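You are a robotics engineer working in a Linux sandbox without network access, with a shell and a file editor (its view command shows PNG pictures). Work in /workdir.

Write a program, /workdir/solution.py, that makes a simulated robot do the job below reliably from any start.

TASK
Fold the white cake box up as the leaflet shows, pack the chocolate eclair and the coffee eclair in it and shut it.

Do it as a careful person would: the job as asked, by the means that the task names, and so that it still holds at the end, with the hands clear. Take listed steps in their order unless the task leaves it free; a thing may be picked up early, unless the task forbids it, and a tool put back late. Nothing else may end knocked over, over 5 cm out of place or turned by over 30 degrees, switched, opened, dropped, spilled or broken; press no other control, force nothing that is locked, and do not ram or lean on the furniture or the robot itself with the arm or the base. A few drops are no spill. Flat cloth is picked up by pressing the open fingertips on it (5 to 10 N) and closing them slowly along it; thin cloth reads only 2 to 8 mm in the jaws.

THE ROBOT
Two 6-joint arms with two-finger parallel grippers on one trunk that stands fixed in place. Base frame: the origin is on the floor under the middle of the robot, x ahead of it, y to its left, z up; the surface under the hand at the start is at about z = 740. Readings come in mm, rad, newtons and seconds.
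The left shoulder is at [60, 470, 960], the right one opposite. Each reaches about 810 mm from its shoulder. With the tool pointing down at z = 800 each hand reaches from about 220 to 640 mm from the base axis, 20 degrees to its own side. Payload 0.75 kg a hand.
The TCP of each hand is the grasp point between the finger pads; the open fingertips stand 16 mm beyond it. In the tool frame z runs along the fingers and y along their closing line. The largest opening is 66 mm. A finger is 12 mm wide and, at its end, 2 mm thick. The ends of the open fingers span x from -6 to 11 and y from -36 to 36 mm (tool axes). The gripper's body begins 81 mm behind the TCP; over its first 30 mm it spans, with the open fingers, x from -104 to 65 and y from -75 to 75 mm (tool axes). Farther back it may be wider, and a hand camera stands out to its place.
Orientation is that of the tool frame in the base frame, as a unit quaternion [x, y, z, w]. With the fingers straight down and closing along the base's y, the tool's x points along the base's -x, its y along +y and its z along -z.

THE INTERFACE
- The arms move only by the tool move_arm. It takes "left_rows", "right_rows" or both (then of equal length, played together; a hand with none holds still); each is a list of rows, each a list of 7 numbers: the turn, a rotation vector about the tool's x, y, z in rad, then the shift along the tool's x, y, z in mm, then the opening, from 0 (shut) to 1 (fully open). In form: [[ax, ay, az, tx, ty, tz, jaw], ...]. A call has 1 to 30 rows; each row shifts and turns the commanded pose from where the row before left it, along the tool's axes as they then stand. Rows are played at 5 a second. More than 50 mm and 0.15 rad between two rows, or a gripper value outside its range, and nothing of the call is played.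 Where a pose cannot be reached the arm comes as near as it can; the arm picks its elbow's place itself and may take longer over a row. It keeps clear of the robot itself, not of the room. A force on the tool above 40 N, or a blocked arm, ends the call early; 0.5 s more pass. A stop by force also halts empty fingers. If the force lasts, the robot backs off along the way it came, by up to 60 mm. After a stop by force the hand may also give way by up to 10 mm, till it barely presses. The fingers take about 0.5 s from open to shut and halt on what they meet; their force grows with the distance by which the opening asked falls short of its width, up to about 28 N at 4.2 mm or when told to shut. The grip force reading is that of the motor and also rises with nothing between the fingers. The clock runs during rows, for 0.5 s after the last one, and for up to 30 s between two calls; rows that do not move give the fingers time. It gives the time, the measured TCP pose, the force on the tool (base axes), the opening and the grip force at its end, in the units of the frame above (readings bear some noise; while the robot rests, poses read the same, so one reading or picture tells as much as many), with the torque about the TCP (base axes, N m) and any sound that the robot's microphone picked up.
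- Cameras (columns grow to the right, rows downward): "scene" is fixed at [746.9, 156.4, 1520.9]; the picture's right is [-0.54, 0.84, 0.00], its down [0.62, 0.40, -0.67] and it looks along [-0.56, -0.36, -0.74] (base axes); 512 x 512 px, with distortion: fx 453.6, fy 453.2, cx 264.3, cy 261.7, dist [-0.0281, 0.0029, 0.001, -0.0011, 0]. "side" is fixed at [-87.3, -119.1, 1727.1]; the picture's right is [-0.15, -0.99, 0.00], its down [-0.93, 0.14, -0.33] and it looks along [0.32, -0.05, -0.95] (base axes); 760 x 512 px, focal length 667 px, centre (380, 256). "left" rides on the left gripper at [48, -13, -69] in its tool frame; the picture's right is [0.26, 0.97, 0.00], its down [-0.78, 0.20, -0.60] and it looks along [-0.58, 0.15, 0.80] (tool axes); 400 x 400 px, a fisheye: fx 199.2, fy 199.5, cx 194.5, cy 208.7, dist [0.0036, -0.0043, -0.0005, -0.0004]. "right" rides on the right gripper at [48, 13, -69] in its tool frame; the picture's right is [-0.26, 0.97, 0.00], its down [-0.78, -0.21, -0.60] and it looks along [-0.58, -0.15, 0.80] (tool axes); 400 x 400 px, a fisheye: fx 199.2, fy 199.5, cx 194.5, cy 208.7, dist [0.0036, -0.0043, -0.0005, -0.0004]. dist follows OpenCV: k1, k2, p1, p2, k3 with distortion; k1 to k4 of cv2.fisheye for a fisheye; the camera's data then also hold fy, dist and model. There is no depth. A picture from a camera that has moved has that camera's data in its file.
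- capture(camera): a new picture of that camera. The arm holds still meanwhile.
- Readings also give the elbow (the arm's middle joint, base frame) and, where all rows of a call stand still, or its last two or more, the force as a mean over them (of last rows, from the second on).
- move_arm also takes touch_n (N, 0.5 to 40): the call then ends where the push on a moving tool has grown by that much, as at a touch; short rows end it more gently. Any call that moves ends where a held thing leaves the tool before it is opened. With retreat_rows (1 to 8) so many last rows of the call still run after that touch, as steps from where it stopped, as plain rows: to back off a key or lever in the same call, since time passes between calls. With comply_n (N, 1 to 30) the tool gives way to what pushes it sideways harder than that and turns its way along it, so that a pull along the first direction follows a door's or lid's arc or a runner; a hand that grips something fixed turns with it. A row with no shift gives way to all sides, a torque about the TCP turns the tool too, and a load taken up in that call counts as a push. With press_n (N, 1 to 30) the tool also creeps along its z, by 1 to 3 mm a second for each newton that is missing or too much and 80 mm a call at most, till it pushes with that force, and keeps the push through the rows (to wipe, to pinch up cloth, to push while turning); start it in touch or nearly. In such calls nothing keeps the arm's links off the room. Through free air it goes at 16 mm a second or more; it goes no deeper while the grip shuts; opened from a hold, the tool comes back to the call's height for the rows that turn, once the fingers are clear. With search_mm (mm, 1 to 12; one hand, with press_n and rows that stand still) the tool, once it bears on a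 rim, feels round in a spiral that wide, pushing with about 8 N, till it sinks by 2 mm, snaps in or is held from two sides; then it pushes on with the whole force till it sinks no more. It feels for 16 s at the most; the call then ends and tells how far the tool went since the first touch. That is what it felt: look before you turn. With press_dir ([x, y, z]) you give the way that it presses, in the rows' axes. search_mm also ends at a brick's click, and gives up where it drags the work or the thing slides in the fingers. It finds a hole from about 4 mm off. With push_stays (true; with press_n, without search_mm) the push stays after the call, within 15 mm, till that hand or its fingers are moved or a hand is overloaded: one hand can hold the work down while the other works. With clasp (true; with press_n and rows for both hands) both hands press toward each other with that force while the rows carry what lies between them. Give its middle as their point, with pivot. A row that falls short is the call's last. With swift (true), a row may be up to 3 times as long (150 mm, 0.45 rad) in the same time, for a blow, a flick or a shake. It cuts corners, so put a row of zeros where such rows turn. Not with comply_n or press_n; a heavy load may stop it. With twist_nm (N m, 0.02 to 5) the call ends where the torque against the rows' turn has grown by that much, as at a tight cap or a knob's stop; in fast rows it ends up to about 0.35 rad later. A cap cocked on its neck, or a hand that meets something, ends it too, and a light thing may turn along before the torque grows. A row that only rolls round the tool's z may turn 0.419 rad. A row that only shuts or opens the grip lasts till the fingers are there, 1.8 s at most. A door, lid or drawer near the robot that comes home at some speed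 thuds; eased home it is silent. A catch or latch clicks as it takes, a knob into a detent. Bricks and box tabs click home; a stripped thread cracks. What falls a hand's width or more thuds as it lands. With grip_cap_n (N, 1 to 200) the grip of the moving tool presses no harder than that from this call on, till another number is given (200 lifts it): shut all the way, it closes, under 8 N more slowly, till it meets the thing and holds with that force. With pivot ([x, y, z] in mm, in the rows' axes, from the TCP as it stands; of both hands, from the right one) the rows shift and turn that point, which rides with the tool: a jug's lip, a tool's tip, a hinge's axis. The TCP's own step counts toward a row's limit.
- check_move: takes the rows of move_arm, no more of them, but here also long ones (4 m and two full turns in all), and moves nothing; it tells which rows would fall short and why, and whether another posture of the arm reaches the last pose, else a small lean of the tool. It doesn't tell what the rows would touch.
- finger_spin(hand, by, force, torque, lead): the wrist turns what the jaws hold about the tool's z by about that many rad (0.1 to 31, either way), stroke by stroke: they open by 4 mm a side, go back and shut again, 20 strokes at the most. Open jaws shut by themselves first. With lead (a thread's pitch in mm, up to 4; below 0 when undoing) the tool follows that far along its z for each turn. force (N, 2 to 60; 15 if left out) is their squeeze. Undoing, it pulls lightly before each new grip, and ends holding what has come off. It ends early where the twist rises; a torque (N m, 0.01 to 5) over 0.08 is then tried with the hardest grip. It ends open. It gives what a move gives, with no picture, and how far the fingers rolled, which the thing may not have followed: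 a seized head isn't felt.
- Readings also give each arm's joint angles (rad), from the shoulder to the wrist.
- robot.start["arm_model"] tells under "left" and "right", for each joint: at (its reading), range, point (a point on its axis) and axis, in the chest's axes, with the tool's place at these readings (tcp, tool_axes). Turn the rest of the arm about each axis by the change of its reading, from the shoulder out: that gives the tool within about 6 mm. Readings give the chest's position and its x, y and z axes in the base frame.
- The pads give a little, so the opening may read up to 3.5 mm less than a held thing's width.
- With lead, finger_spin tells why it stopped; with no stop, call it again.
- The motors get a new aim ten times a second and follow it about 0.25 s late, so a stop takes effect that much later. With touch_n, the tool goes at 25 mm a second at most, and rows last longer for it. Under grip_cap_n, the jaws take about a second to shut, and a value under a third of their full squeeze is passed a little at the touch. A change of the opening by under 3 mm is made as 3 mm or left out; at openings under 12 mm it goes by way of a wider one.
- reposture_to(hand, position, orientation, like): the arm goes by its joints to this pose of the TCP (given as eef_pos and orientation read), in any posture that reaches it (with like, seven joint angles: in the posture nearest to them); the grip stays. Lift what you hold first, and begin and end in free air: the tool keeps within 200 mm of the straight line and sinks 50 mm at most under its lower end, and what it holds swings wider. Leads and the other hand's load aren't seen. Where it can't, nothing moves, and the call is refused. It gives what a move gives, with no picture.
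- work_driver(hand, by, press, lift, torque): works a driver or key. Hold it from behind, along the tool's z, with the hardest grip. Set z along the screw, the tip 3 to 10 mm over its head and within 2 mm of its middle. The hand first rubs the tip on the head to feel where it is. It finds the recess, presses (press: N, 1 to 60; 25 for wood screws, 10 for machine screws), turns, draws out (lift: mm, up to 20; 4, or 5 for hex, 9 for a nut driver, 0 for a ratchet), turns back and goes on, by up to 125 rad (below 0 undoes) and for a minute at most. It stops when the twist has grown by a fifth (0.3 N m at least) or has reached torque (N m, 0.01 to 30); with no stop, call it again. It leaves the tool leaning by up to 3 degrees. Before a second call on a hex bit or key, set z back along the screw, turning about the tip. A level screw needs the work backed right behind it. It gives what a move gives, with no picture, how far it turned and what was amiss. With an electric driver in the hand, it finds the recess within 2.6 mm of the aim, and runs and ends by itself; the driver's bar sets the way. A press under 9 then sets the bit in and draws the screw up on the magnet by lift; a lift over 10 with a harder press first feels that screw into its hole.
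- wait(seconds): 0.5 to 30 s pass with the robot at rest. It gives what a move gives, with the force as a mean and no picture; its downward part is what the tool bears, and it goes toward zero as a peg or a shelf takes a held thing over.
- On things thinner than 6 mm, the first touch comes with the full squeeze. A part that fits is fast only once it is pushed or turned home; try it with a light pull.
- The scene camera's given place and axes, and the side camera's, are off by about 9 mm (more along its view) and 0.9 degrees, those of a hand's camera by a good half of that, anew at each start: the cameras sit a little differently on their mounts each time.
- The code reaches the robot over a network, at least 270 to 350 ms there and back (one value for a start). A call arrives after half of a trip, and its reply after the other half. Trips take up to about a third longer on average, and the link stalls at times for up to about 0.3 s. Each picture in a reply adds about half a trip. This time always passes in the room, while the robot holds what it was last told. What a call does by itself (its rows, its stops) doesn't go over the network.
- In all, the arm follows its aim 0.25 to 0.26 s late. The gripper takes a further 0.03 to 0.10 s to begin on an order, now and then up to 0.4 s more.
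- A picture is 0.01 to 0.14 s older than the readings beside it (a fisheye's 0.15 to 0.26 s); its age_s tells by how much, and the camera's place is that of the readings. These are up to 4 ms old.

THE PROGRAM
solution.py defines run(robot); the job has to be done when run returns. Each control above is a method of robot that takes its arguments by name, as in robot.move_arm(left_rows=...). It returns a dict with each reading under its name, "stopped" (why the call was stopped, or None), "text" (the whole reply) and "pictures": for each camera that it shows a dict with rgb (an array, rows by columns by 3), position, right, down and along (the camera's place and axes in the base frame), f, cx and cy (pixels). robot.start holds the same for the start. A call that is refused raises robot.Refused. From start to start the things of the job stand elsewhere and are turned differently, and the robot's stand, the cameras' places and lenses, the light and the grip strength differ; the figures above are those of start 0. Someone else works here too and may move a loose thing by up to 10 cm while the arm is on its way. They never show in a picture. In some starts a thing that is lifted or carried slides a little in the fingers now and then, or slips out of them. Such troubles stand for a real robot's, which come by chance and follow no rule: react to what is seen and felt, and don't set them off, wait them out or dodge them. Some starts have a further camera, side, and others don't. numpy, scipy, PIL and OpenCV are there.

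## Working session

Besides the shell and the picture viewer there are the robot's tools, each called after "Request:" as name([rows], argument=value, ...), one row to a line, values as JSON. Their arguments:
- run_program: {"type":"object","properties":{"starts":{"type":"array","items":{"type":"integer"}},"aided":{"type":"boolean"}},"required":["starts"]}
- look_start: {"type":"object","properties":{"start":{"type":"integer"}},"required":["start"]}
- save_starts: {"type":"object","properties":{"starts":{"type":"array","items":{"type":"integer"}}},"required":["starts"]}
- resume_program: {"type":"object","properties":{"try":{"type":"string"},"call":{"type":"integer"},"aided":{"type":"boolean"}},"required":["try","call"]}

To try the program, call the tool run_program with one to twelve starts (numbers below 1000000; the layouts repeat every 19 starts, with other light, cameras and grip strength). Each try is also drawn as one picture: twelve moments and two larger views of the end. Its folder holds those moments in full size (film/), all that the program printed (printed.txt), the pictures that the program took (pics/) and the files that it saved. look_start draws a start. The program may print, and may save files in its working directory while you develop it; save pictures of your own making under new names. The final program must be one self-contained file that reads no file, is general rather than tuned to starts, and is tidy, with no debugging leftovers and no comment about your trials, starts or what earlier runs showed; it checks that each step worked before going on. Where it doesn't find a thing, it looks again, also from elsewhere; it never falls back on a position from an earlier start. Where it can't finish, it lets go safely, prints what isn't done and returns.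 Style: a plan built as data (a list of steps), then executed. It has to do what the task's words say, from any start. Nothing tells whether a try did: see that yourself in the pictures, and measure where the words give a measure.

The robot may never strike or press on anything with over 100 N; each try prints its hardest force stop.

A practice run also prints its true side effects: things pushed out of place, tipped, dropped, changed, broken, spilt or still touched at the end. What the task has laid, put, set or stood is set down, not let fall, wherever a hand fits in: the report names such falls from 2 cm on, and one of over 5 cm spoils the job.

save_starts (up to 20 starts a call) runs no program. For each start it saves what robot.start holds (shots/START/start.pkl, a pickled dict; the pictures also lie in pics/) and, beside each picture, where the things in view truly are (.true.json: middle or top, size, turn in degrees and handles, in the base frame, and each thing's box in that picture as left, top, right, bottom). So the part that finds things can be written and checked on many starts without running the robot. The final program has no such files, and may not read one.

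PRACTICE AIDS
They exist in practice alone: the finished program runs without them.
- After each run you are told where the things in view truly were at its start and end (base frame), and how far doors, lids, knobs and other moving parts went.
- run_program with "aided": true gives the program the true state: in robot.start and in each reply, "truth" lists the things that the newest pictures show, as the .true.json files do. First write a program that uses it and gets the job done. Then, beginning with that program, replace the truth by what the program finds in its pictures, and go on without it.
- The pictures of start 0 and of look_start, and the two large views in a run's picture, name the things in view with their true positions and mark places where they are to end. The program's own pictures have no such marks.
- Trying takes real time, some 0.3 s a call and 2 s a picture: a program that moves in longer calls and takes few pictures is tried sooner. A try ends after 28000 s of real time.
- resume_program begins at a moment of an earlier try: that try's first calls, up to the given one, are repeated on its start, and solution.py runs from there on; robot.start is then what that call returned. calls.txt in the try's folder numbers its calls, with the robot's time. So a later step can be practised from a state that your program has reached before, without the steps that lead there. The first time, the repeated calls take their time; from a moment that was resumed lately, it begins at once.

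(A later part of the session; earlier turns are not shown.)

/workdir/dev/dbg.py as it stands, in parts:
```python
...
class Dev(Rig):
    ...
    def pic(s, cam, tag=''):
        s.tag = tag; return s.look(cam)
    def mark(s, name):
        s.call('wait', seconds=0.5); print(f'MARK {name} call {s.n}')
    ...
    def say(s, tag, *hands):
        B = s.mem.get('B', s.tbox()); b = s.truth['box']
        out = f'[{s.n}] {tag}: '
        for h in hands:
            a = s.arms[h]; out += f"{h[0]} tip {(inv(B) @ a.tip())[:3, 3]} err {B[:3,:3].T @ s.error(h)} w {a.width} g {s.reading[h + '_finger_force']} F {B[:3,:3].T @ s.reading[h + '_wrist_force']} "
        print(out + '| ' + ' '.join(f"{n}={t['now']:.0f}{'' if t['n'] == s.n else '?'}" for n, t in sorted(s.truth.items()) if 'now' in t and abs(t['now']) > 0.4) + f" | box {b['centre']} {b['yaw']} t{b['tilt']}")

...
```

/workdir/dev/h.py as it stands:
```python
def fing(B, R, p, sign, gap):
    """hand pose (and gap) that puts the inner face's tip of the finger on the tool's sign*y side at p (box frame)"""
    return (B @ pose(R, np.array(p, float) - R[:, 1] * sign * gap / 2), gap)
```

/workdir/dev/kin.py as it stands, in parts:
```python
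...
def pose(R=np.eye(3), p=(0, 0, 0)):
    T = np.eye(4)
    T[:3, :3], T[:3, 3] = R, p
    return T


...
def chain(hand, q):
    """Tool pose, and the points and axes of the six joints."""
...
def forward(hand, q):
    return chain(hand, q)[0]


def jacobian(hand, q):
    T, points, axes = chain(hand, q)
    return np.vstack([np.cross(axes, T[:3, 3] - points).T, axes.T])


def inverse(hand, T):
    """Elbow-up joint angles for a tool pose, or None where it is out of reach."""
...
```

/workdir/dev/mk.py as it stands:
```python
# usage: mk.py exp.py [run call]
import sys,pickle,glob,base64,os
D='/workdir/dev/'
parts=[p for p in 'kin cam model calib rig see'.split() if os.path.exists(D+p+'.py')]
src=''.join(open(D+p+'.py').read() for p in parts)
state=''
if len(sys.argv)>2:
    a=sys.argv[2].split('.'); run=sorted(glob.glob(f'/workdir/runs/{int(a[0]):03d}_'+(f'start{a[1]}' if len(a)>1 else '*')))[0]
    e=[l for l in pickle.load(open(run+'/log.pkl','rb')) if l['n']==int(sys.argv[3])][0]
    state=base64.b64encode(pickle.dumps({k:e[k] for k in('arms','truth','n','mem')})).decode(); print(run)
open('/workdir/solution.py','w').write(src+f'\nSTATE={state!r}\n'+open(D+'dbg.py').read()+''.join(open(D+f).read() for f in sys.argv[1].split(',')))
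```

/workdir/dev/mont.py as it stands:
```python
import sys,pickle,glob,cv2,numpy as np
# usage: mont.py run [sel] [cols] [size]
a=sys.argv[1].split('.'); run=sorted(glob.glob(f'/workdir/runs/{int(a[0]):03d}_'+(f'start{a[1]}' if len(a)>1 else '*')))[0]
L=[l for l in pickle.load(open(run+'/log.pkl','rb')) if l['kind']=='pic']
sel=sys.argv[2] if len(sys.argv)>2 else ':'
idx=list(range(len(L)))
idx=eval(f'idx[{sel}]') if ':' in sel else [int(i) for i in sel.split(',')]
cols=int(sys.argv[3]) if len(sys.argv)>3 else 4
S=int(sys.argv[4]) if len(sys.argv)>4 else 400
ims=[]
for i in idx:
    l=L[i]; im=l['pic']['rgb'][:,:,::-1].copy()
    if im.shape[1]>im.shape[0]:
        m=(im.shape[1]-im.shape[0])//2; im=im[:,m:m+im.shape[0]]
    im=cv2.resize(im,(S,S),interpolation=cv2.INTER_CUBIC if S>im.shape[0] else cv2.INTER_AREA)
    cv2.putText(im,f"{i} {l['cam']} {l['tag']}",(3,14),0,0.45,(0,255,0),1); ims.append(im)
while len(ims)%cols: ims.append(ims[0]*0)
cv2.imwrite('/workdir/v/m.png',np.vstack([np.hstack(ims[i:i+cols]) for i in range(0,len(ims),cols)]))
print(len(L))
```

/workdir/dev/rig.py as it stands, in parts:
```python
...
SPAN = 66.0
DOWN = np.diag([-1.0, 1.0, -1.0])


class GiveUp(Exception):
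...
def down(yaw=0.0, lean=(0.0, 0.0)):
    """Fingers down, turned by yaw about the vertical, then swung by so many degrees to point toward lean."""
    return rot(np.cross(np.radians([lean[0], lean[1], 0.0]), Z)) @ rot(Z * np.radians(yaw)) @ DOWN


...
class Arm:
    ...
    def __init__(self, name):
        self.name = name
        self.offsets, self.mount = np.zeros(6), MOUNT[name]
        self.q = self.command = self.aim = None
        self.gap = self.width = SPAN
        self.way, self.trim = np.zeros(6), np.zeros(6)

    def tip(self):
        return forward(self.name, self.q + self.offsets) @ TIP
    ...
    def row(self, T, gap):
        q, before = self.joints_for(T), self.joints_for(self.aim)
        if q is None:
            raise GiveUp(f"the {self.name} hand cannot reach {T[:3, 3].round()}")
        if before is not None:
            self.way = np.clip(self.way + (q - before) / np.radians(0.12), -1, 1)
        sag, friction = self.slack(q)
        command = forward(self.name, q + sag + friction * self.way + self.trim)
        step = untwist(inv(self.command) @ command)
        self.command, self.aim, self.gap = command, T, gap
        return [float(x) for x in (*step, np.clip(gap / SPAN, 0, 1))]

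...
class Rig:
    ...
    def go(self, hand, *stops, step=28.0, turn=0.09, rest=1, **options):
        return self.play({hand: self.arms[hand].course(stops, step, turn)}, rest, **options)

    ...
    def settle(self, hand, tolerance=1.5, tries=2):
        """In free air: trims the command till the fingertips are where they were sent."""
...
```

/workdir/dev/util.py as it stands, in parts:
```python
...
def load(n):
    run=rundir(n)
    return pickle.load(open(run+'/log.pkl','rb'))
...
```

View /workdir/start0/pics/000_scene.png

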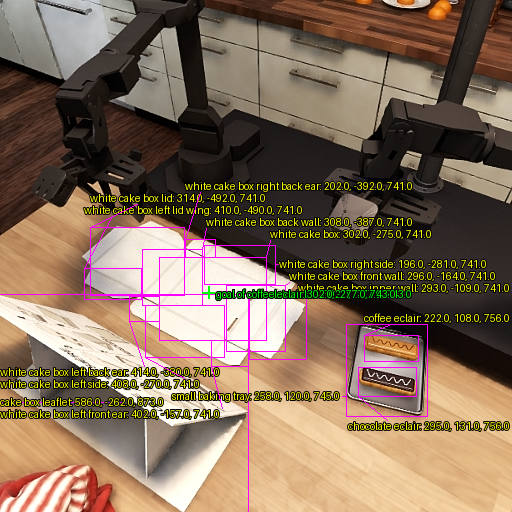

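```bash
cd /workdir && ls runs runs/008*; cat runs/008*/calls.txt | head -60; cat runs/008*/printed.txt; python3 dev/mont.py 8 : 4 400
```

```text
runs:
002_start0
003_start7
004_start12
005_start12
006_start1
006_start6
007_start13
008_start13

runs/008_start13:
calls.txt
film
film.png
log.pkl
pics
printed.txt
solution.py
1 0.9 s reposture_to
2 2.0 s reposture_to
3 5.1 s move_arm
4 8.6 s move_arm
5 8.9 s capture
6 12.8 s move_arm
7 13.2 s capture
8 18.4 s move_arm
9 18.8 s capture
10 25.8 s move_arm
11 26.2 s capture
12 31.4 s move_arm
13 31.8 s capture
14 35.0 s move_arm
15 41.0 s move_arm
16 41.4 s capture
17 46.6 s move_arm
18 47.0 s capture
19 50.8 s move_arm
20 52.6 s wait
21 57.9 s move_arm
22 58.2 s capture
23 58.8 s capture
24 63.3 s move_arm
25 65.4 s move_arm
26 66.6 s move_arm
27 67.9 s move_arm
28 69.4 s move_arm
29 70.6 s move_arm
30 71.9 s move_arm
31 73.1 s move_arm
32 74.4 s move_arm
33 74.8 s capture
34 75.3 s capture
35 77.1 s move_arm
36 78.6 s move_arm
37 80.0 s move_arm
38 81.7 s move_arm
39 83.2 s move_arm
40 84.9 s move_arm
41 85.2 s capture
42 85.8 s capture
43 87.8 s move_arm
44 89.9 s move_arm
45 90.3 s capture
46 90.8 s capture
47 92.6 s move_arm
48 94.9 s move_arm
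49 95.3 s capture
50 95.8 s capture
[27] above: r tip [107.8  -0.5   9.4] err [-0.2 -0.5 -1.1] w 65.9 g 0.0 F [ -7.6 -13.8   2.7] |  | box [326.0, -93.0, 741.0] 166.0 t0
[28] z6: r tip [108.4   0.3   4.1] err [ 0.5  0.3 -0.4] w 65.9 g 0.0 F [-2.7 -4.3  4.4] |  | box [326.0, -93.0, 741.0] 166.0 t0
[29] z3: r tip [108.8   0.8   2. ] err [0.8 0.8 0.5] w 65.9 g 0.1 F [-2.2 -3.6  3.7] |  | box [326.0, -93.0, 741.0] 166.0 t0
[30] z0: r tip [108.9   1.    0.5] err [0.9 1.  1.9] w 65.9 g 0.1 F [-2.  -5.5  5.9] |  | box [326.0, -93.0, 741.0] 166.0 t0
[31] z-3: r tip [109.1   1.4   0.4] err [1.2 1.4 4.9] w 65.7 g 0.0 F [-5.  -8.5 10.6] |  | box [326.0, -93.0, 741.0] 166.0 t0
[32] z-5: r tip [109.1   1.4   0.4] err [1.2 1.4 6.9] w 65.4 g 0.1 F [ -8.2 -14.6  13.5] |  | box [326.0, -93.0, 741.0] 166.0 t0
[35] gap60: r tip [110.4   1.5   0.4] err [5.4 1.5 6.8] w 60.3 g 0.7 F [ 8.8 12.7 -0.8] |  | box [327.0, -93.0, 741.0] 166.0 t0
[36] gap56: r tip [109.2   2.7  -0.4] err [6.2 2.7 5.9] w 56.3 g 0.1 F [ 9.4 13.  -2. ] |  | box [328.0, -92.0, 741.0] 166.0 t0
[37] gap53: r tip [108.1   3.9   0.7] err [6.6 3.9 6.9] w 53.2 g 0.1 F [ 8.  11.  -2.6] |  | box [328.0, -92.0, 741.0] 166.0 t0
[38] th2: r tip [107.5   3.8   2.4] err [6.  3.8 6.5] w 53.2 g 0.1 F [ 8.6 13.1 -1.7] |  | box [328.0, -92.0, 741.0] 166.0 t0
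[39] th6: r tip [106.8   3.4   4.8] err [5.4 3.4 7. ] w 53.2 g 0.1 F [ 7.6 13.6 -2.1] |  | box [328.0, -92.0, 741.0] 166.0 t0
[40] th12: r tip [105.3   4.1   7.4] err [5.8 4.1 7.2] w 50.0 g 0.0 F [ 6.8 12.8 -1.7] |  | box [328.0, -92.0, 741.0] 166.0 t0
[43] th20: r tip [103.8   3.8  11.1] err [5.3 3.8 7.6] w 50.0 g 0.1 F [ 5.1 10.7 -0.8] |  | box [328.0, -92.0, 741.0] 166.0 t0
[44] th30: r tip [99.2  6.6 15.4] err [2.5 6.6 7.9] w 50.1 g 0.1 F [ 2.1  5.8 -0.3] |  | box [328.0, -91.0, 741.0] 166.0 t0
[47] open: r tip [107.1   5.6  20.8] err [3.5 5.6 9.3] w 65.9 g 0.2 F [-3.2 -7.7 -0.7] |  | box [327.0, -91.0, 741.0] 166.0 t0
[48] up: r tip [106.2   1.1  98.9] err [2.7 1.1 2.4] w 65.9 g 0.0 F [ 0.4  0.1 -7. ] |  | box [327.0, -91.0, 741.0] 166.0 t0
[50] : |  | box [327.0, -91.0, 741.0] 166.0 t0
10
```

View /workdir/v/m.png

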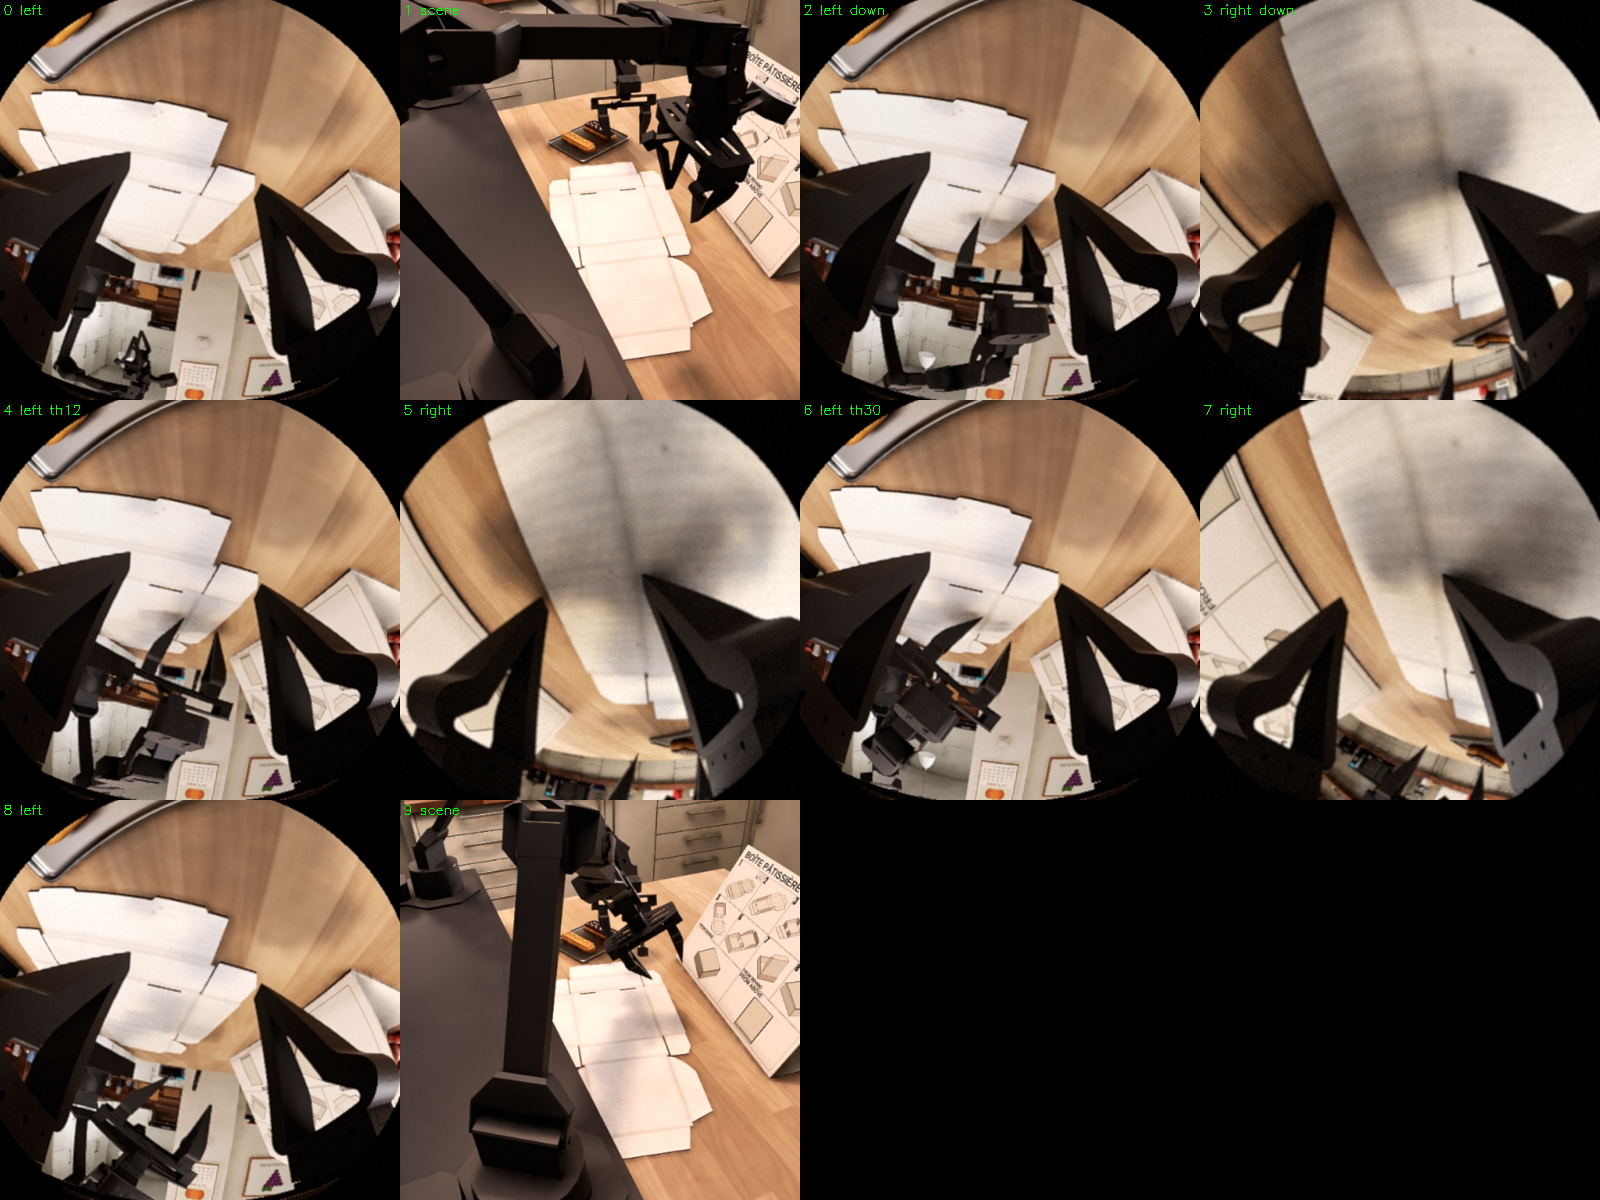

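```bash
cd /workdir && python3 - <<'E'
import json,glob
th={}
for f in glob.glob('shots/13/pics/*.true.json'):
    d=json.load(open(f))
    print(f,[k for k in d])
    for t in d['things']: th[t['name']]=t
for t in th.values(): print(t)
E
```

```text
shots/13/pics/000_side.true.json ['time_s', 'things']
shots/13/pics/000_scene.true.json ['time_s', 'things']
shots/13/pics/000_right.true.json ['time_s', 'things']
shots/13/pics/000_left.true.json ['time_s', 'things']
{'name': 'white cake box', 'centre': [326.0, -93.0, 741.0], 'size': [163.0, 173.0, 3.0], 'yaw': 166.0, 'tilt': 0, 'foot_top_z': [740.0, 743.0], 'box': [35, 33, 141, 159]}
{'name': 'chocolate eclair', 'centre': [421.0, 221.0, 756.0], 'size': [32.0, 105.0, 24.0], 'yaw': -158.0, 'tilt': 0, 'foot_top_z': [744.0, 767.0], 'box': [192, 169, 245, 188]}
{'name': 'white cake box inside', 'top': [326.0, -95.0, 743.0], 'size': [136.0, 136.0], 'yaw': 166.0}
{'name': 'coffee eclair', 'centre': [351.0, 193.0, 756.0], 'size': [32.0, 105.0, 24.0], 'yaw': -158.0, 'tilt': 0, 'foot_top_z': [744.0, 767.0], 'box': [187, 130, 245, 153]}
{'name': 'white cake box back wall', 'centre': [299.0, -201.0, 741.0], 'moves': 'turns', 'axis': [-0.97, 0.24, 0.0], 'pivot': [305.0, -177.0, 741.0], 'now': -0.0, 'shut_open': [90.0, 0.0], 'box': [21, 40, 71, 128]}
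{'name': 'white cake box left side', 'centre': [429.0, -119.0, 741.0], 'moves': 'turns', 'axis': [-0.24, -0.97, 0.0], 'pivot': [405.0, -113.0, 741.0], 'now': 0.0, 'shut_open': [90.0, 0.0], 'box': [38, 109, 106, 166]}
{'name': 'white cake box right side', 'centre': [223.0, -67.0, 741.0], 'moves': 'turns', 'axis': [0.24, 0.97, 0.0], 'pivot': [247.0, -73.0, 741.0], 'now': 0.0, 'shut_open': [90.0, 0.0], 'box': [49, 13, 151, 94]}
{'name': 'white cake box front wall', 'centre': [353.0, 15.0, 741.0], 'moves': 'turns', 'axis': [0.97, -0.24, 0.0], 'pivot': [347.0, -9.0, 741.0], 'now': -0.0, 'shut_open': [90.0, 0.0], 'box': [102, 73, 157, 155]}
{'name': 'white cake box left back ear', 'centre': [402.0, -226.0, 741.0], 'handles': [[388.0, -244.0, 741.0]], 'moves': 'turns', 'axis': [-0.97, 0.24, 0.0], 'pivot': [410.0, -200.0, 741.0], 'now': 0.0, 'shut_open': [90.0, 0.0], 'box': [23, 110, 47, 144]}
{'name': 'white cake box right back ear', 'centre': [197.0, -175.0, 741.0], 'handles': [[196.0, -196.0, 741.0]], 'moves': 'turns', 'axis': [-0.97, 0.24, 0.0], 'pivot': [203.0, -148.0, 741.0], 'now': 0.0, 'shut_open': [90.0, 0.0], 'box': [39, 23, 79, 62]}
{'name': 'white cake box wall top', 'centre': [360.0, 42.0, 741.0], 'moves': 'turns', 'axis': [0.97, -0.24, 0.0], 'pivot': [359.0, 39.0, 741.0], 'now': -0.0, 'shut_open': [90.0, 0.0], 'box': [124, 87, 157, 152]}
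{'name': 'white cake box left front ear', 'centre': [456.0, -10.0, 741.0], 'handles': [[452.0, 15.0, 741.0]], 'moves': 'turns', 'axis': [0.97, -0.24, 0.0], 'pivot': [450.0, -38.0, 741.0], 'now': -0.0, 'shut_open': [90.0, 0.0], 'box': [99, 149, 110, 156]}
{'name': 'small baking tray', 'centre': [386.0, 207.0, 745.0], 'size': [170.0, 140.0, 10.0], 'yaw': -158.0, 'tilt': 0, 'foot_top_z': [740.0, 750.0], 'box': [175, 112, 257, 200]}
{'name': 'white cake box right front ear', 'centre': [251.0, 42.0, 741.0], 'handles': [[260.0, 63.0, 741.0]], 'moves': 'turns', 'axis': [0.97, -0.24, 0.0], 'pivot': [243.0, 14.0, 741.0], 'now': -0.0, 'shut_open': [90.0, 0.0], 'box': [128, 50, 169, 89]}
{'name': 'white cake box inner wall', 'centre': [367.0, 69.0, 741.0], 'handles': [[371.0, 84.0, 741.0]], 'moves': 'turns', 'axis': [0.97, -0.24, 0.0], 'pivot': [361.0, 45.0, 741.0], 'now': 0.0, 'shut_open': [90.0, 0.0], 'box': [127, 88, 180, 169]}
{'name': 'white cake box lid', 'centre': [274.0, -304.0, 741.0], 'moves': 'turns', 'axis': [-0.97, 0.24, 0.0], 'pivot': [293.0, -224.0, 741.0], 'now': 0.0, 'shut_open': [90.0, 0.0], 'box': [-23, 14, 73, 137]}
```

```bash
cd /workdir && cat > dev/e7.py <<'E'
def main(g):
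    B = g.mem['B']; h = 'right'
    g.go('left', B @ pose(down(-90, (0, -30)), [60, 190, 50]))
    f = lambda u, z, th, gap: fing(B, down(90, (th, 0)), (u, 0, z), 1, gap)
    U = 72
    g.go(h, f(U, 60, -1.5, 66)); g.go(h, f(U, 12, -1.5, 66), step=10); g.settle(h); g.say('above', h)
    g.go(h, f(U, -3, -1.5, 66), step=3); g.say('down', h)
    for gap in (61, 57, 53):
        g.go(h, f(U, -3, -1.5, gap), step=1.5, rest=2); g.say(f'gap{gap}', h)
    g.pic('right', 'down')
    for th in (2, 6, 12, 20, 30):
        g.go(h, f(U, -3, th, 53 if th < 10 else 50), turn=0.04, rest=1); g.pic('right', f'th{th}'); g.say(f'th{th}', h)
        if th in (12, 30): g.pic('left', f'th{th}')
    g.mark('th30')
    g.go(h, f(U, -3, 30, 66), rest=3); g.pic('left'); g.say('open', h)
    g.go(h, f(U, 80, 30, 66), rest=3); g.say('up', h); g.pic('left'); g.say('')
E
python3 dev/mk.py h.py,e7.py 7 20
```

```text
/workdir/runs/007_start13
```

Request:
resume_program(try="007_start13", call=20, aided=true)

```text
start 13: the program ran to its end; ended at 94 s after 27 calls; force stops 0; side effects: none; picture: runs/009_start13/film.png
truly, at the start (base frame, mm): white cake box middle [326.0, -93.0, 741.0], turned 166.0 degrees; chocolate eclair middle [421.0, 221.0, 756.0], turned -158.0 degrees; white cake box inside top [326.0, -95.0, 743.0], turned 166.0 degrees; coffee eclair middle [351.0, 193.0, 756.0], turned -158.0 degrees; white cake box back wall middle [299.0, -201.0, 741.0], turned to -0.0 degrees (shut 90.0, open 0.0); white cake box left side middle [429.0, -119.0, 741.0], turned to 0.0 degrees (shut 90.0, open 0.0); white cake box right side middle [223.0, -67.0, 741.0], turned to 0.0 degrees (shut 90.0, open 0.0); white cake box front wall middle [353.0,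 15.0, 741.0], turned to -0.0 degrees (shut 90.0, open 0.0); white cake box left back ear middle [402.0, -226.0, 741.0], turned to 0.0 degrees (shut 90.0, open 0.0); white cake box right back ear middle [197.0, -175.0, 741.0], turned to 0.0 degrees (shut 90.0, open 0.0); white cake box wall top middle [360.0, 42.0, 741.0], turned to -0.0 degrees (shut 90.0, open 0.0); white cake box left front ear middle [456.0, -10.0, 741.0], turned to -0.0 degrees (shut 90.0, open 0.0); small baking tray middle [386.0, 207.0, 745.0], turned -158.0 degrees; white cake box right front ear middle [251.0, 42.0, 741.0], turned to -0.0 degrees (shut 90.0, open 0.0); white cake box inner wall middle [367.0, 69.0, 741.0], turned to 0.0 degrees (shut 90.0, open 0.0); white cake box lid middle [274.0, -304.0, 741.0], turned to 0.0 degrees (shut 90.0, open 0.0)
truly, at the end (base frame, mm): white cake box middle [324.0, -90.0, 741.0], turned 167.0 degrees; chocolate eclair middle [421.0, 221.0, 756.0], turned -158.0 degrees; white cake box inside top [324.0, -91.0, 743.0], turned 167.0 degrees; coffee eclair middle [351.0, 193.0, 756.0], turned -158.0 degrees; white cake box inner wall middle [362.0, 73.0, 742.0], turned to -0.0 degrees (shut 90.0, open 0.0); white cake box wall top middle [356.0, 46.0, 742.0], turned to 0.0 degrees (shut 90.0, open 0.0); white cake box left front ear middle [453.0, -5.0, 742.0], turned to 0.2 degrees (shut 90.0, open 0.0); white cake box left side middle [427.0, -114.0, 742.0], turned to 0.5 degrees (shut 90.0, open 0.0); white cake box front wall middle [350.0, 19.0, 742.0], turned to 0.1 degrees (shut 90.0, open 0.0); small baking tray middle [386.0, 207.0, 745.0], turned -158.0 degrees; white cake box left back ear middle [402.0, -222.0, 742.0], turned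 to 0.2 degrees (shut 90.0, open 0.0); white cake box back wall middle [298.0, -198.0, 742.0], turned to 0.0 degrees (shut 90.0, open 0.0); white cake box right front ear middle [247.0, 44.0, 742.0], turned to 0.1 degrees (shut 90.0, open 0.0); cake box leaflet middle [626.0, -170.0, 873.0], turned -97.0 degrees; white cake box right side middle [221.0, -65.0, 741.0], turned to -0.0 degrees (shut 90.0, open 0.0); white cake box left lid wing middle [367.0, -326.0, 742.0], turned to 0.0 degrees (shut 90.0, open 0.0)
truly, parts that move: white cake box back wall turns from 90 (shut) to 0 (open) degrees: -0 at the start, -0 to -0 on the way, 0 at the end; white cake box left side turns from 90 (shut) to 0 (open) degrees: 0 at the start, 0 to 0.5 on the way, 0.5 at the end; white cake box right side turns from 90 (shut) to 0 (open) degrees: 0 at the start, 0 to 0 on the way, -0 at the end; white cake box front wall turns from 90 (shut) to 0 (open) degrees: -0 at the start, -0 to 0.1 on the way, 0.1 at the end; white cake box left back ear turns from 90 (shut) to 0 (open) degrees: 0 at the start, 0 to 0.2 on the way, 0.2 at the end; white cake box right back ear turns from 90 (shut) to 0 (open) degrees: 0 at the start, 0 to 0 on the way, 0 at the end; white cake box wall top turns from 90 (shut) to 0 (open) degrees: -0 at the start, -0 to -0 on the way, 0 at the end; white cake box left front ear turns from 90 (shut) to 0 (open) degrees: -0 at the start, -0 to 0.2 on the way, 0.2 at the end
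[25] above: r tip [103.3  -0.5   9. ] err [-1.7 -0.5 -2.1] w 65.9 g 0.1 F [ -7.4 -11.5   3.9] |  | box [326.0, -93.0, 741.0] 166.0 t0
[26] down: r tip [104.5   1.4   0.4] err [-0.5  1.4  4.3] w 65.9 g 0.1 F [-5.5 -9.7  9.1] |  | box [327.0, -92.0, 741.0] 166.0 t0
[27] gap61: r tip [104.7   3.    0.7] err [2.2 3.  4.5] w 61.0 g 0.1 F [ 6.  10.9 -5. ] |  | box [330.0, -91.0, 741.0] 166.0 t0
[28] gap57: r tip [104.5   3.3   1.2] err [4.  3.3 4.9] w 58.0 g 0.1 F [ 7.7 13.9 -4.5] |  | box [329.0, -91.0, 741.0] 166.0 t0
[29] gap53: r tip [104.2   3.9   2. ] err [5.8 3.9 5.7] w 52.5 g 0.2 F [ 3.3  5.8 -4.9] | far side=0 | box [326.0, -90.0, 742.0] 166.0 t0
[32] th2: r tip [104.1   3.3   2.5] err [5.6 3.3 4.5] w 52.4 g 0.0 F [ 8.4 13.8 -2.8] | far side=0 | box [326.0, -90.0, 741.0] 166.0 t0
[34] th6: r tip [103.9   3.6   5.1] err [5.5 3.6 5.3] w 52.4 g 0.0 F [ 7.8 14.5 -4.7] | far side=0 | box [326.0, -90.0, 741.0] 166.0 t0
[36] th12: r tip [102.7   3.8   7.7] err [6.3 3.8 5.5] w 49.4 g 0.1 F [ 6.4 13.8 -3.6] | far side=0 | box [327.0, -90.0, 741.0] 166.0 t0
[39] th20: r tip [100.8   4.3  11.5] err [5.3 4.3 6. ] w 49.3 g 0.1 F [ 4.8 13.9 -4.3] | far side=0 | box [326.0, -90.0, 741.0] 166.0 t0
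[41] th30: r tip [96.   5.7 15. ] err [2.3 5.7 5.5] w 49.4 g 0.1 F [ 3.3  8.6 -2.2] | far side=0 | box [326.0, -90.0, 741.0] 166.0 t0
MARK th30 call 43
[45] open: r tip [102.5   4.4  20.6] err [1.9 4.4 7.1] w 65.9 g 0.0 F [-0.9 -2.5 -3.2] | far side=0 | box [324.0, -90.0, 741.0] 167.0 t0
[46] up: r tip [102.7   2.3  97.5] err [2.1 2.3 1. ] w 65.9 g 0.1 F [ 0.6  0.5 -8. ] | far side=0 | box [324.0, -90.0, 741.0] 167.0 t0
[47] : | far side=0 | box [324.0, -90.0, 741.0] 167.0 t0
```

```bash
cd /workdir && cat > dev/kp.py <<'E'
exec(open('/workdir/dev/util.py').read())
for runs in (['7','8','9'],['6.1'],['6.6']):
  for h in ('right','left'):
    E=[];Tq=[];S=[]
    for rn in runs:
        for l in load(rn):
            if l['kind']!='move': continue
            a=l['arms'][h]
            if a['command'] is None: continue
            qc=inverse(h,a['command']); q=np.delete(np.array(l['r'][h+'_joint angles']),2)
            if qc is None: continue
            J=jacobian(h,q); w=np.r_[l['r'][h+'_wrist_force'],np.array(l['r'][h+'_ft_torque'])*1000]
            E.append(qc-q); Tq.append(-J.T@w/1000)
            T,points,axes=chain(h,q); hand=T[:3,3]-100*T[:3,2]
            lever=lambda p,j: axes[j]@np.cross(Z,p-points[j])/1000
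            S.append([0,0.6*lever(points[2],1)+0.8*lever(points[3],1)+lever(hand,1),0.8*lever(points[3],2)+lever(hand,2),lever(hand,3),lever(hand,4),0])
    E=np.degrees(E);Tq=np.array(Tq);S=np.array(S)
    print(runs,h,len(E))
    for j in range(6):
        A=np.c_[Tq[:,j],S[:,j]]; c,*_=np.linalg.lstsq(A,E[:,j],rcond=None)
        print('  j',j,'deg/Nm %.3f'%c[0],'sag %.2f'%c[1],'res %.3f'%np.std(E[:,j]-A@c),'tau rng',Tq[:,j].min().round(2),Tq[:,j].max().round(2))
E
python3 dev/kp.py
```

```text
['7', '8', '9'] right 48
  j 0 deg/Nm 0.096 sag 0.00 res 0.231 tau rng -1.61 0.63
  j 1 deg/Nm 0.079 sag -1.09 res 0.644 tau rng -3.72 3.64
  j 2 deg/Nm 0.144 sag -0.94 res 0.228 tau rng -4.98 4.92
  j 3 deg/Nm -0.090 sag -2.97 res 0.188 tau rng -0.57 0.53
  j 4 deg/Nm -0.042 sag -14.94 res 0.267 tau rng -3.33 2.82
  j 5 deg/Nm -0.086 sag 0.00 res 0.302 tau rng -0.13 0.1
['7', '8', '9'] left 49
  j 0 deg/Nm -0.065 sag 0.00 res 0.126 tau rng -1.67 0.99
  j 1 deg/Nm -0.107 sag -0.79 res 0.238 tau rng -1.26 1.19
  j 2 deg/Nm 0.028 sag 0.03 res 0.237 tau rng -4.38 3.25
  j 3 deg/Nm 0.261 sag -15.13 res 0.074 tau rng -0.19 0.43
  j 4 deg/Nm 0.118 sag 26.95 res 0.124 tau rng -3.14 2.26
  j 5 deg/Nm -11.928 sag 0.00 res 0.265 tau rng -0.04 0.08Traceback (most recent call last):
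  File "/workdir/dev/kp.py", line 8, in <module>
    a=l['arms'][h]
      ~^^^^^^^^
KeyError: 'arms'
```

```bash
cd /workdir && cat > dev/kp.py <<'E'
exec(open('/workdir/dev/util.py').read())
h='right'
for rn in ('8','9'):
    for l in load(rn):
        if l['kind']!='move': continue
        a=l['arms'][h]
        qc=inverse(h,a['command']); q=np.delete(np.array(l['r'][h+'_joint angles']),2)
        J=jacobian(h,q); w=np.r_[l['r'][h+'_wrist_force'],np.array(l['r'][h+'_ft_torque'])*1000]
        print(l['n'],np.degrees(qc-q),-J.T@w/1000,a['way'], w[3:]/1000)
E
python3 dev/kp.py
```

```text
21 [ 0.26 -0.3  -0.71  0.1  -0.11  0.15] [ 0.23 -0.32  0.25  0.26  0.47  0.01] [-1. -1. -1.  1.  1. -1.] [-0.05 -0.09  0.01]
24 [ 0.1  -0.43 -1.12 -0.07  0.28 -0.28] [ 0.34 -2.15 -4.98 -0.11 -2.84 -0.08] [ 1.  1. -1. -1.  1. -1.] [ 0.34 -0.18 -0.07]
25 [ 0.1  -0.26 -0.57  0.16  0.29 -0.04] [0.03 2.3  1.69 0.17 0.19 0.06] [ 1.    1.    1.    0.01 -1.   -1.  ] [-0.34  0.2   0.05]
26 [ 0.1  -0.26 -1.11  0.18  0.5   0.01] [-0.32 -0.71 -3.7   0.02 -2.36  0.07] [ 1.    1.    1.    0.01 -1.   -1.  ] [ 0.19 -0.36  0.08]
27 [ 0.11 -0.61 -0.57  0.22 -0.07  0.06] [ 0.25 -1.33 -4.52  0.2  -2.81  0.07] [ 1.    1.    1.    0.01 -1.   -1.  ] [ 0.16 -0.33  0.08]
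28 [ 0.11 -0.64 -0.33  0.25 -0.17  0.02] [-0.07  0.91 -1.04  0.08 -1.38  0.05] [ 1.    1.    1.    0.15 -1.   -1.  ] [-0.31  0.19  0.04]
29 [ 0.11 -0.54 -0.34  0.27 -0.09  0.01] [-0.02  0.7  -0.92  0.1  -1.22  0.03] [ 1.    1.    0.97  0.22 -1.   -1.  ] [-0.34  0.19  0.02]
30 [ 0.11 -0.38 -0.37  0.28 -0.19 -0.13] [ 0.57  1.59 -0.86  0.28 -1.46  0.01] [ 1.    1.    0.89  0.29 -1.   -1.  ] [-0.28  0.13  0.  ]
31 [ 0.11 -0.04 -0.43  0.3  -0.4  -0.54] [ 0.16  3.23 -1.08  0.13 -2.26 -0.11] [ 1.    1.    0.76  0.36 -1.   -1.  ] [-0.33  0.06 -0.11]
32 [ 0.11  0.19 -0.48  0.31 -0.61 -0.67] [ 0.39  3.64 -2.49  0.23 -3.33 -0.13] [ 1.    1.    0.64  0.41 -1.   -1.  ] [-0.15 -0.22 -0.13]
35 [ 0.5  -1.7   0.11  0.34 -0.57 -0.32] [0.45 2.35 4.92 0.46 2.7  0.06] [ 1.   -1.    1.    0.54 -1.    1.  ] [-0.44  0.1   0.05]
36 [ 0.57 -1.9   0.33  0.13 -0.36  0.19] [0.63 1.8  4.77 0.31 2.76 0.05] [ 1.   -1.    1.    0.63 -1.    1.  ] [-0.32  0.29  0.04]
37 [ 0.54 -1.93  0.62  0.14 -0.51  0.32] [0.62 1.3  4.07 0.22 2.6  0.02] [ 1.   -1.    1.    0.69 -1.    1.  ] [-0.05  0.11  0.02]
38 [ 0.59 -1.98  0.73 -0.35 -0.76  0.44] [ 0.53  1.81  4.76  0.13  2.63 -0.09] [ 1. -1.  1. -1. -1.  1.] [-0.22  0.42 -0.12]
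39 [ 0.48 -1.52 -0.03 -0.14 -0.05  0.35] [-0.08  1.61  4.78  0.16  2.66 -0.02] [ 1. -1.  1. -1. -1.  1.] [-0.22  0.35 -0.07]
40 [ 0.56 -1.55  0.16 -0.39 -0.11  0.76] [-0.09  1.52  4.49  0.32  2.33 -0.05] [ 1. -1.  1. -1. -1.  1.] [-0.29  0.31 -0.14]
43 [ 0.4  -1.49  0.16 -0.15 -0.36  0.42] [-0.27  1.52  3.87  0.44  1.84 -0.01] [ 1. -1.  1. -1. -1.  1.] [-0.2   0.26 -0.12]
44 [ 0.07 -1.05  0.08 -0.22  0.28  0.12] [-0.61  1.29  2.5   0.3   1.43 -0.1 ] [ 1.   -0.58  1.   -1.    1.    1.  ] [0.4  0.09 0.13]
47 [-0.02 -1.18 -0.63 -0.02  0.2   0.17] [ 0.22 -1.6  -2.97 -0.57 -0.97  0.06] [-1. -1. -1.  1.  1. -1.] [ 0.27 -0.07  0.25]
48 [ 0.04 -1.88 -0.86  0.14  0.12  0.07] [-0.07 -3.26 -1.73 -0.46  0.37  0.04] [-1. -1. -1.  1.  1. -1.] [ 0.24 -0.13  0.22]
21 [ 0.26 -0.3  -0.71  0.1  -0.11  0.15] [ 0.23 -0.32  0.25  0.26  0.47  0.01] [-1. -1. -1.  1.  1. -1.] [-0.05 -0.09  0.01]
22 [-0.04 -0.32 -1.4   0.03  0.46 -0.04] [ 0.24 -1.58 -4.63  0.09 -2.94  0.03] [ 1.  1. -1. -1.  1. -1.] [-0.01 -0.11  0.03]
23 [-0.04 -0.35 -0.44  0.17 -0.09 -0.37] [0.12 1.84 1.48 0.13 0.21 0.02] [ 1.    1.    1.   -0.37 -1.   -1.  ] [-0.28  0.21  0.01]
24 [-0.14 -0.42 -0.88  0.12  0.05  0.09] [-0.62 -0.97 -3.34 -0.14 -2.18  0.06] [ 1.    1.    1.   -0.37 -1.   -1.  ] [-0.06 -0.06  0.06]
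25 [-0.25 -0.55 -0.98  0.12  0.16  0.2 ] [-0.3  -0.68 -3.9  -0.1  -2.74  0.04] [ 1.    1.    1.   -0.37 -1.   -1.  ] [-0.04 -0.01  0.04]
26 [-0.25 -0.09 -0.53  0.17 -0.58  0.15] [ 0.07  1.85 -2.28 -0.03 -2.8   0.08] [ 1.    1.    0.8  -0.15 -1.   -1.  ] [-0.33  0.48  0.06]
27 [-0.07 -1.84 -0.17  0.12 -0.25  0.16] [-0.19 -0.4   2.87 -0.09  2.14  0.  ] [ 1.   -1.    1.   -0.09 -1.    0.88] [-0.18  0.3  -0.01]
28 [ 0.12 -1.91  0.1   0.02 -0.33  0.47] [-0.3   0.55  4.23  0.12  2.82  0.07] [ 1.   -1.    1.   -0.03 -1.    1.  ] [-0.33  0.16  0.06]
29 [ 0.19 -1.81  0.07  0.21 -0.    0.08] [-0.07 -0.82  1.51  0.06  1.68  0.04] [ 1.   -1.    1.    0.02 -1.    1.  ] [ 0.24 -0.29  0.05]
31 [ 0.43 -2.03  0.32 -0.53 -0.36  0.64] [ 0.21  1.36  4.73  0.11  2.75 -0.03] [ 1. -1.  1. -1. -1.  1.] [-0.25  0.38 -0.06]
33 [ 0.28 -1.9   0.26 -0.16 -0.35  0.39] [-0.1   0.42  4.42  0.02  2.78 -0.1 ] [ 1. -1.  1. -1. -1.  1.] [-0.21  0.37 -0.15]
35 [ 0.37 -1.9   0.4  -0.24 -0.4   0.52] [-0.5   0.7   4.28  0.13  2.49 -0.08] [ 1. -1.  1. -1. -1.  1.] [-0.26  0.31 -0.17]
38 [ 0.28 -1.64  0.06 -0.2   0.01  0.5 ] [-1.13  0.27  4.01  0.25  2.38 -0.06] [ 1. -1.  1. -1. -1.  1.] [-0.27  0.17 -0.19]
40 [-0.03 -1.27  0.03 -0.29  0.32  0.21] [-0.64  0.81  3.05  0.35  1.85 -0.12] [ 1.   -0.54  1.   -1.    1.    1.  ] [0.33 0.14 0.06]
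43 [-0.03 -1.15 -0.08 -0.17  0.32  0.1 ] [-0.75  0.54  2.26  0.2   1.45 -0.1 ] [ 1.   -0.54  1.   -1.    1.    1.  ] [0.26 0.1  0.04]
44 [-0.3  -1.31 -0.9   0.07  0.18 -0.31] [ 0.24 -2.05 -1.77 -0.55 -0.27 -0.08] [-1. -1. -1.  1.  1. -1.] [ 0.14  0.1  -0.02]
46 [-0.24 -2.01 -0.99  0.37  0.46 -0.38] [-0.06 -3.72 -1.9  -0.52  0.44  0.03] [-1. -1. -1.  1.  1. -1.] [ 0.24 -0.12  0.21]
```

```bash
cd /workdir && python3 - <<'E'
import re
s=open('dev/rig.py').read()
s=s.replace('''        self.way, self.trim = np.zeros(6), np.zeros(6)

    def tip(self):''','''        self.way, self.trim, self.push = np.zeros(6), np.zeros(6), np.zeros(3)

    def tip(self):''')
s=s.replace('''        command = forward(self.name, q + sag + friction * self.way + self.trim)
''','''        give = SOFTNESS * (jacobian(self.name, q)[:3].T @ self.push) / 1000
        command = forward(self.name, q + sag + friction * self.way + give + self.trim)
''')
s=s.replace('''DOWN = np.diag([-1.0, 1.0, -1.0])
''','''DOWN = np.diag([-1.0, 1.0, -1.0])
SOFTNESS = np.radians([0.2, 0.22, 0.2, 0.25, 0.25, 1.0])
''')
open('dev/rig.py','w').write(s)
E
cat > dev/e7.py <<'E'
def main(g):
    B = g.mem['B']; h = 'right'; a = g.arms[h]
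    g.go('left', B @ pose(down(-90, (0, -30)), [60, 190, 50]))
    f = lambda u, z, th, gap: fing(B, down(90, (th, 0)), (u, 0, z), 1, gap)
    U = 72
    g.go(h, f(U, 60, -1.5, 66)); g.go(h, f(U, 12, -1.5, 66), step=10); g.settle(h); g.say('above', h)
    g.go(h, f(U, 3, -1.5, 66), step=3); g.say('down', h)
    a.push = -14 * Z
    g.go(h, a.aim); g.say('press', h)
    for gap in (61, 57, 53):
        g.go(h, f(U, 3, -1.5, gap), step=1.5, rest=2); g.say(f'gap{gap}', h)
    g.pic('right', 'down')
    for th in (2, 6, 12, 20, 30):
        g.go(h, f(U, 3, th, 53 if th < 10 else 50), turn=0.04, rest=1); g.pic('right', f'th{th}'); g.say(f'th{th}', h)
        if th in (12, 30): g.pic('left', f'th{th}')
    g.mark('th30')
    g.go(h, f(U, 3, 30, 66), rest=3); g.pic('left'); g.say('open', h)
    a.push = 0 * Z
    g.go(h, f(U, 80, 30, 66), rest=3); g.say('up', h); g.pic('left'); g.say('')
E
python3 dev/mk.py h.py,e7.py 7 20
```

```text
/workdir/runs/007_start13
```

Request:
resume_program(try="007_start13", call=20, aided=true)

```text
start 13: the program ran to its end; ended at 94 s after 28 calls; force stops 0; side effects: none; picture: runs/010_start13/film.png
truly, at the start (base frame, mm): white cake box middle [326.0, -93.0, 741.0], turned 166.0 degrees; chocolate eclair middle [421.0, 221.0, 756.0], turned -158.0 degrees; white cake box inside top [326.0, -95.0, 743.0], turned 166.0 degrees; coffee eclair middle [351.0, 193.0, 756.0], turned -158.0 degrees; white cake box back wall middle [299.0, -201.0, 741.0], turned to -0.0 degrees (shut 90.0, open 0.0); white cake box left side middle [429.0, -119.0, 741.0], turned to 0.0 degrees (shut 90.0, open 0.0); white cake box right side middle [223.0, -67.0, 741.0], turned to 0.0 degrees (shut 90.0, open 0.0);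 white cake box front wall middle [353.0, 15.0, 741.0], turned to -0.0 degrees (shut 90.0, open 0.0); white cake box left back ear middle [402.0, -226.0, 741.0], turned to 0.0 degrees (shut 90.0, open 0.0); white cake box right back ear middle [197.0, -175.0, 741.0], turned to 0.0 degrees (shut 90.0, open 0.0); white cake box wall top middle [360.0, 42.0, 741.0], turned to -0.0 degrees (shut 90.0, open 0.0); white cake box left front ear middle [456.0, -10.0, 741.0], turned to -0.0 degrees (shut 90.0, open 0.0); small baking tray middle [386.0, 207.0, 745.0], turned -158.0 degrees; white cake box right front ear middle [251.0, 42.0, 741.0], turned to -0.0 degrees (shut 90.0, open 0.0); white cake box inner wall middle [367.0, 69.0, 741.0], turned to 0.0 degrees (shut 90.0, open 0.0); white cake box lid middle [274.0, -304.0, 741.0], turned to 0.0 degrees (shut 90.0, open 0.0)
truly, at the end (base frame, mm): white cake box middle [321.0, -93.0, 742.0], turned 166.0 degrees; chocolate eclair middle [421.0, 221.0, 756.0], turned -158.0 degrees; white cake box inside top [321.0, -95.0, 743.0], turned 166.0 degrees; coffee eclair middle [351.0, 193.0, 756.0], turned -158.0 degrees; white cake box inner wall middle [362.0, 68.0, 742.0], turned to -0.0 degrees (shut 90.0, open 0.0); white cake box wall top middle [355.0, 42.0, 742.0], turned to -0.0 degrees (shut 90.0, open 0.0); white cake box left front ear middle [451.0, -10.0, 742.0], turned to 0.1 degrees (shut 90.0, open 0.0); white cake box left side middle [424.0, -119.0, 742.0], turned to 0.1 degrees (shut 90.0, open 0.0); white cake box front wall middle [348.0, 15.0, 742.0], turned to 0.2 degrees (shut 90.0, open 0.0); small baking tray middle [386.0, 207.0, 745.0], turned -158.0 degrees; white cake box left back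 ear middle [397.0, -226.0, 742.0], turned to 0.1 degrees (shut 90.0, open 0.0); white cake box back wall middle [294.0, -201.0, 742.0], turned to -0.0 degrees (shut 90.0, open 0.0); white cake box right front ear middle [246.0, 42.0, 742.0], turned to 0.1 degrees (shut 90.0, open 0.0); cake box leaflet middle [626.0, -170.0, 873.0], turned -97.0 degrees; white cake box right side middle [218.0, -67.0, 742.0], turned to 0.0 degrees (shut 90.0, open 0.0); white cake box left lid wing middle [360.0, -330.0, 742.0], turned to 0.0 degrees (shut 90.0, open 0.0)
truly, parts that move: white cake box back wall turns from 90 (shut) to 0 (open) degrees: -0 at the start, -0 to 0.1 on the way, -0 at the end; white cake box left side turns from 90 (shut) to 0 (open) degrees: 0 at the start, 0 to 9 on the way, 0.1 at the end; white cake box right side turns from 90 (shut) to 0 (open) degrees: 0 at the start, 0 to 0 on the way, 0 at the end; white cake box front wall turns from 90 (shut) to 0 (open) degrees: -0 at the start, -0 to 0.2 on the way, 0.2 at the end; white cake box left back ear turns from 90 (shut) to 0 (open) degrees: 0 at the start, 0 to 0.1 on the way, 0.1 at the end; white cake box right back ear turns from 90 (shut) to 0 (open) degrees: 0 at the start, 0 to 0 on the way, 0 at the end; white cake box wall top turns from 90 (shut) to 0 (open) degrees: -0 at the start, -0 to -0 on the way, -0 at the end; white cake box left front ear turns from 90 (shut) to 0 (open) degrees: -0 at the start, -0 to 0.1 on the way, 0.1 at the end
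[25] above: r tip [103.    0.9  10. ] err [-2.   0.9 -1.1] w 65.9 g 0.0 F [-3.1 -6.8  2.2] |  | box [326.0, -93.0, 741.0] 166.0 t0
[26] down: r tip [103.    0.8   2. ] err [-2.   0.8 -0.1] w 65.9 g 0.1 F [ -6.9 -11.9   4.7] |  | box [326.0, -93.0, 741.0] 166.0 t0
[27] press: r tip [104.    0.3  -0.5] err [-1.   0.3 -2.7] w 65.9 g 0.1 F [-4.9 -8.8 17.9] |  | box [326.0, -93.0, 741.0] 166.0 t0
[28] gap61: r tip [102.3   0.6   0.3] err [-0.2  0.6 -1.9] w 61.0 g 0.1 F [ 6.7 10.9  3.1] |  | box [327.0, -93.0, 741.0] 166.0 t0
[29] gap57: r tip [102.4   0.5  -0. ] err [ 1.9  0.5 -2.3] w 58.5 g 4.5 F [ 8.6 13.4  2.4] |  | box [327.0, -93.0, 741.0] 166.0 t0
[30] gap53: r tip [102.   -0.1   0.3] err [ 3.5 -0.1 -2. ] w 54.5 g 5.0 F [5.7 7.9 3.9] | far side=1 | box [325.0, -93.0, 741.0] 166.0 t0
[33] th2: r tip [102.    0.3   2.5] err [ 3.5  0.3 -1.5] w 54.2 g 4.0 F [ 8.6 13.3  3.9] | far side=4 | box [325.0, -93.0, 741.0] 166.0 t0
[35] th6: r tip [101.4   0.2   4.1] err [ 3.   0.2 -1.7] w 54.0 g 4.3 F [ 8.5 13.5  3.6] | far side=9 | box [325.0, -93.0, 741.0] 166.0 t0
[37] th12: r tip [100.7  -0.7   6.5] err [ 4.3 -0.7 -1.7] w 49.6 g 0.1 F [ 5.6 10.2  4.3] |  | box [323.0, -93.0, 741.0] 166.0 t0
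[40] th20: r tip [99.1 -0.4 10.5] err [ 3.6 -0.4 -1. ] w 49.4 g 0.0 F [ 5.8 12.8  3.4] |  | box [323.0, -93.0, 741.0] 166.0 t0
[42] th30: r tip [96.8  0.2 14.9] err [ 3.2  0.2 -0.6] w 49.4 g 0.1 F [3.1 6.8 4.6] |  | box [323.0, -93.0, 741.0] 166.0 t0
MARK th30 call 44
[46] open: r tip [101.7  -1.2  18.4] err [ 1.1 -1.2 -1.1] w 65.7 g 0.1 F [-2.3 -7.7  3.7] |  | box [321.0, -93.0, 741.0] 166.0 t0
[47] up: r tip [103.8   2.5  97.5] err [3.2 2.5 1. ] w 65.9 g 0.1 F [-0.2 -0.4 -7.3] |  | box [321.0, -93.0, 742.0] 166.0 t0
[48] : |  | box [321.0, -93.0, 742.0] 166.0 t0
```

```bash
cd /workdir && cat > dev/e7.py <<'E'
def main(g):
    B = g.mem['B']; h = 'right'; a = g.arms[h]
    g.go('left', B @ pose(down(-90, (0, -30)), [60, 190, 50]))
    f = lambda u, z, th, gap: fing(B, down(90, (th, 0)), (u, 0, z), 1, gap)
    U = 72
    g.go(h, f(U, 60, -2.5, 66)); g.go(h, f(U, 12, -2.5, 66), step=10); g.settle(h); g.say('above', h)
    g.go(h, f(U, 3, -2.5, 66), step=3); g.say('down', h)
    a.push = -20 * Z
    g.go(h, a.aim); g.say('press', h)
    g.go(h, f(U, 3, -2.5, 59), step=1.5, rest=2); g.say(f'gap', h)
    g.go(h, (f(U, 3, -2.5, 57)[0], 40), rest=5, grip_cap_n=7); g.say(f'cap', h)
    g.pic('right', 'down')
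    for th in (2, 6, 12, 20, 30, 40, 48):
        g.go(h, (f(U, 3, th, a.width + 1)[0], 40), turn=0.04, rest=1); g.pic('left', f'th{th}'); g.say(f'th{th}', h)
        if th in (12, 30): g.pic('right', f'th{th}')
    g.mark('th48')
    g.go(h, f(U, 3, 48, 66), rest=3); g.pic('left'); g.say('open', h)
    a.push = 0 * Z
    g.go(h, f(U, 80, 30, 66), rest=3); g.say('up', h); g.pic('left'); g.say('')
E
python3 dev/mk.py h.py,e7.py 7 20
```

```text
/workdir/runs/007_start13
```

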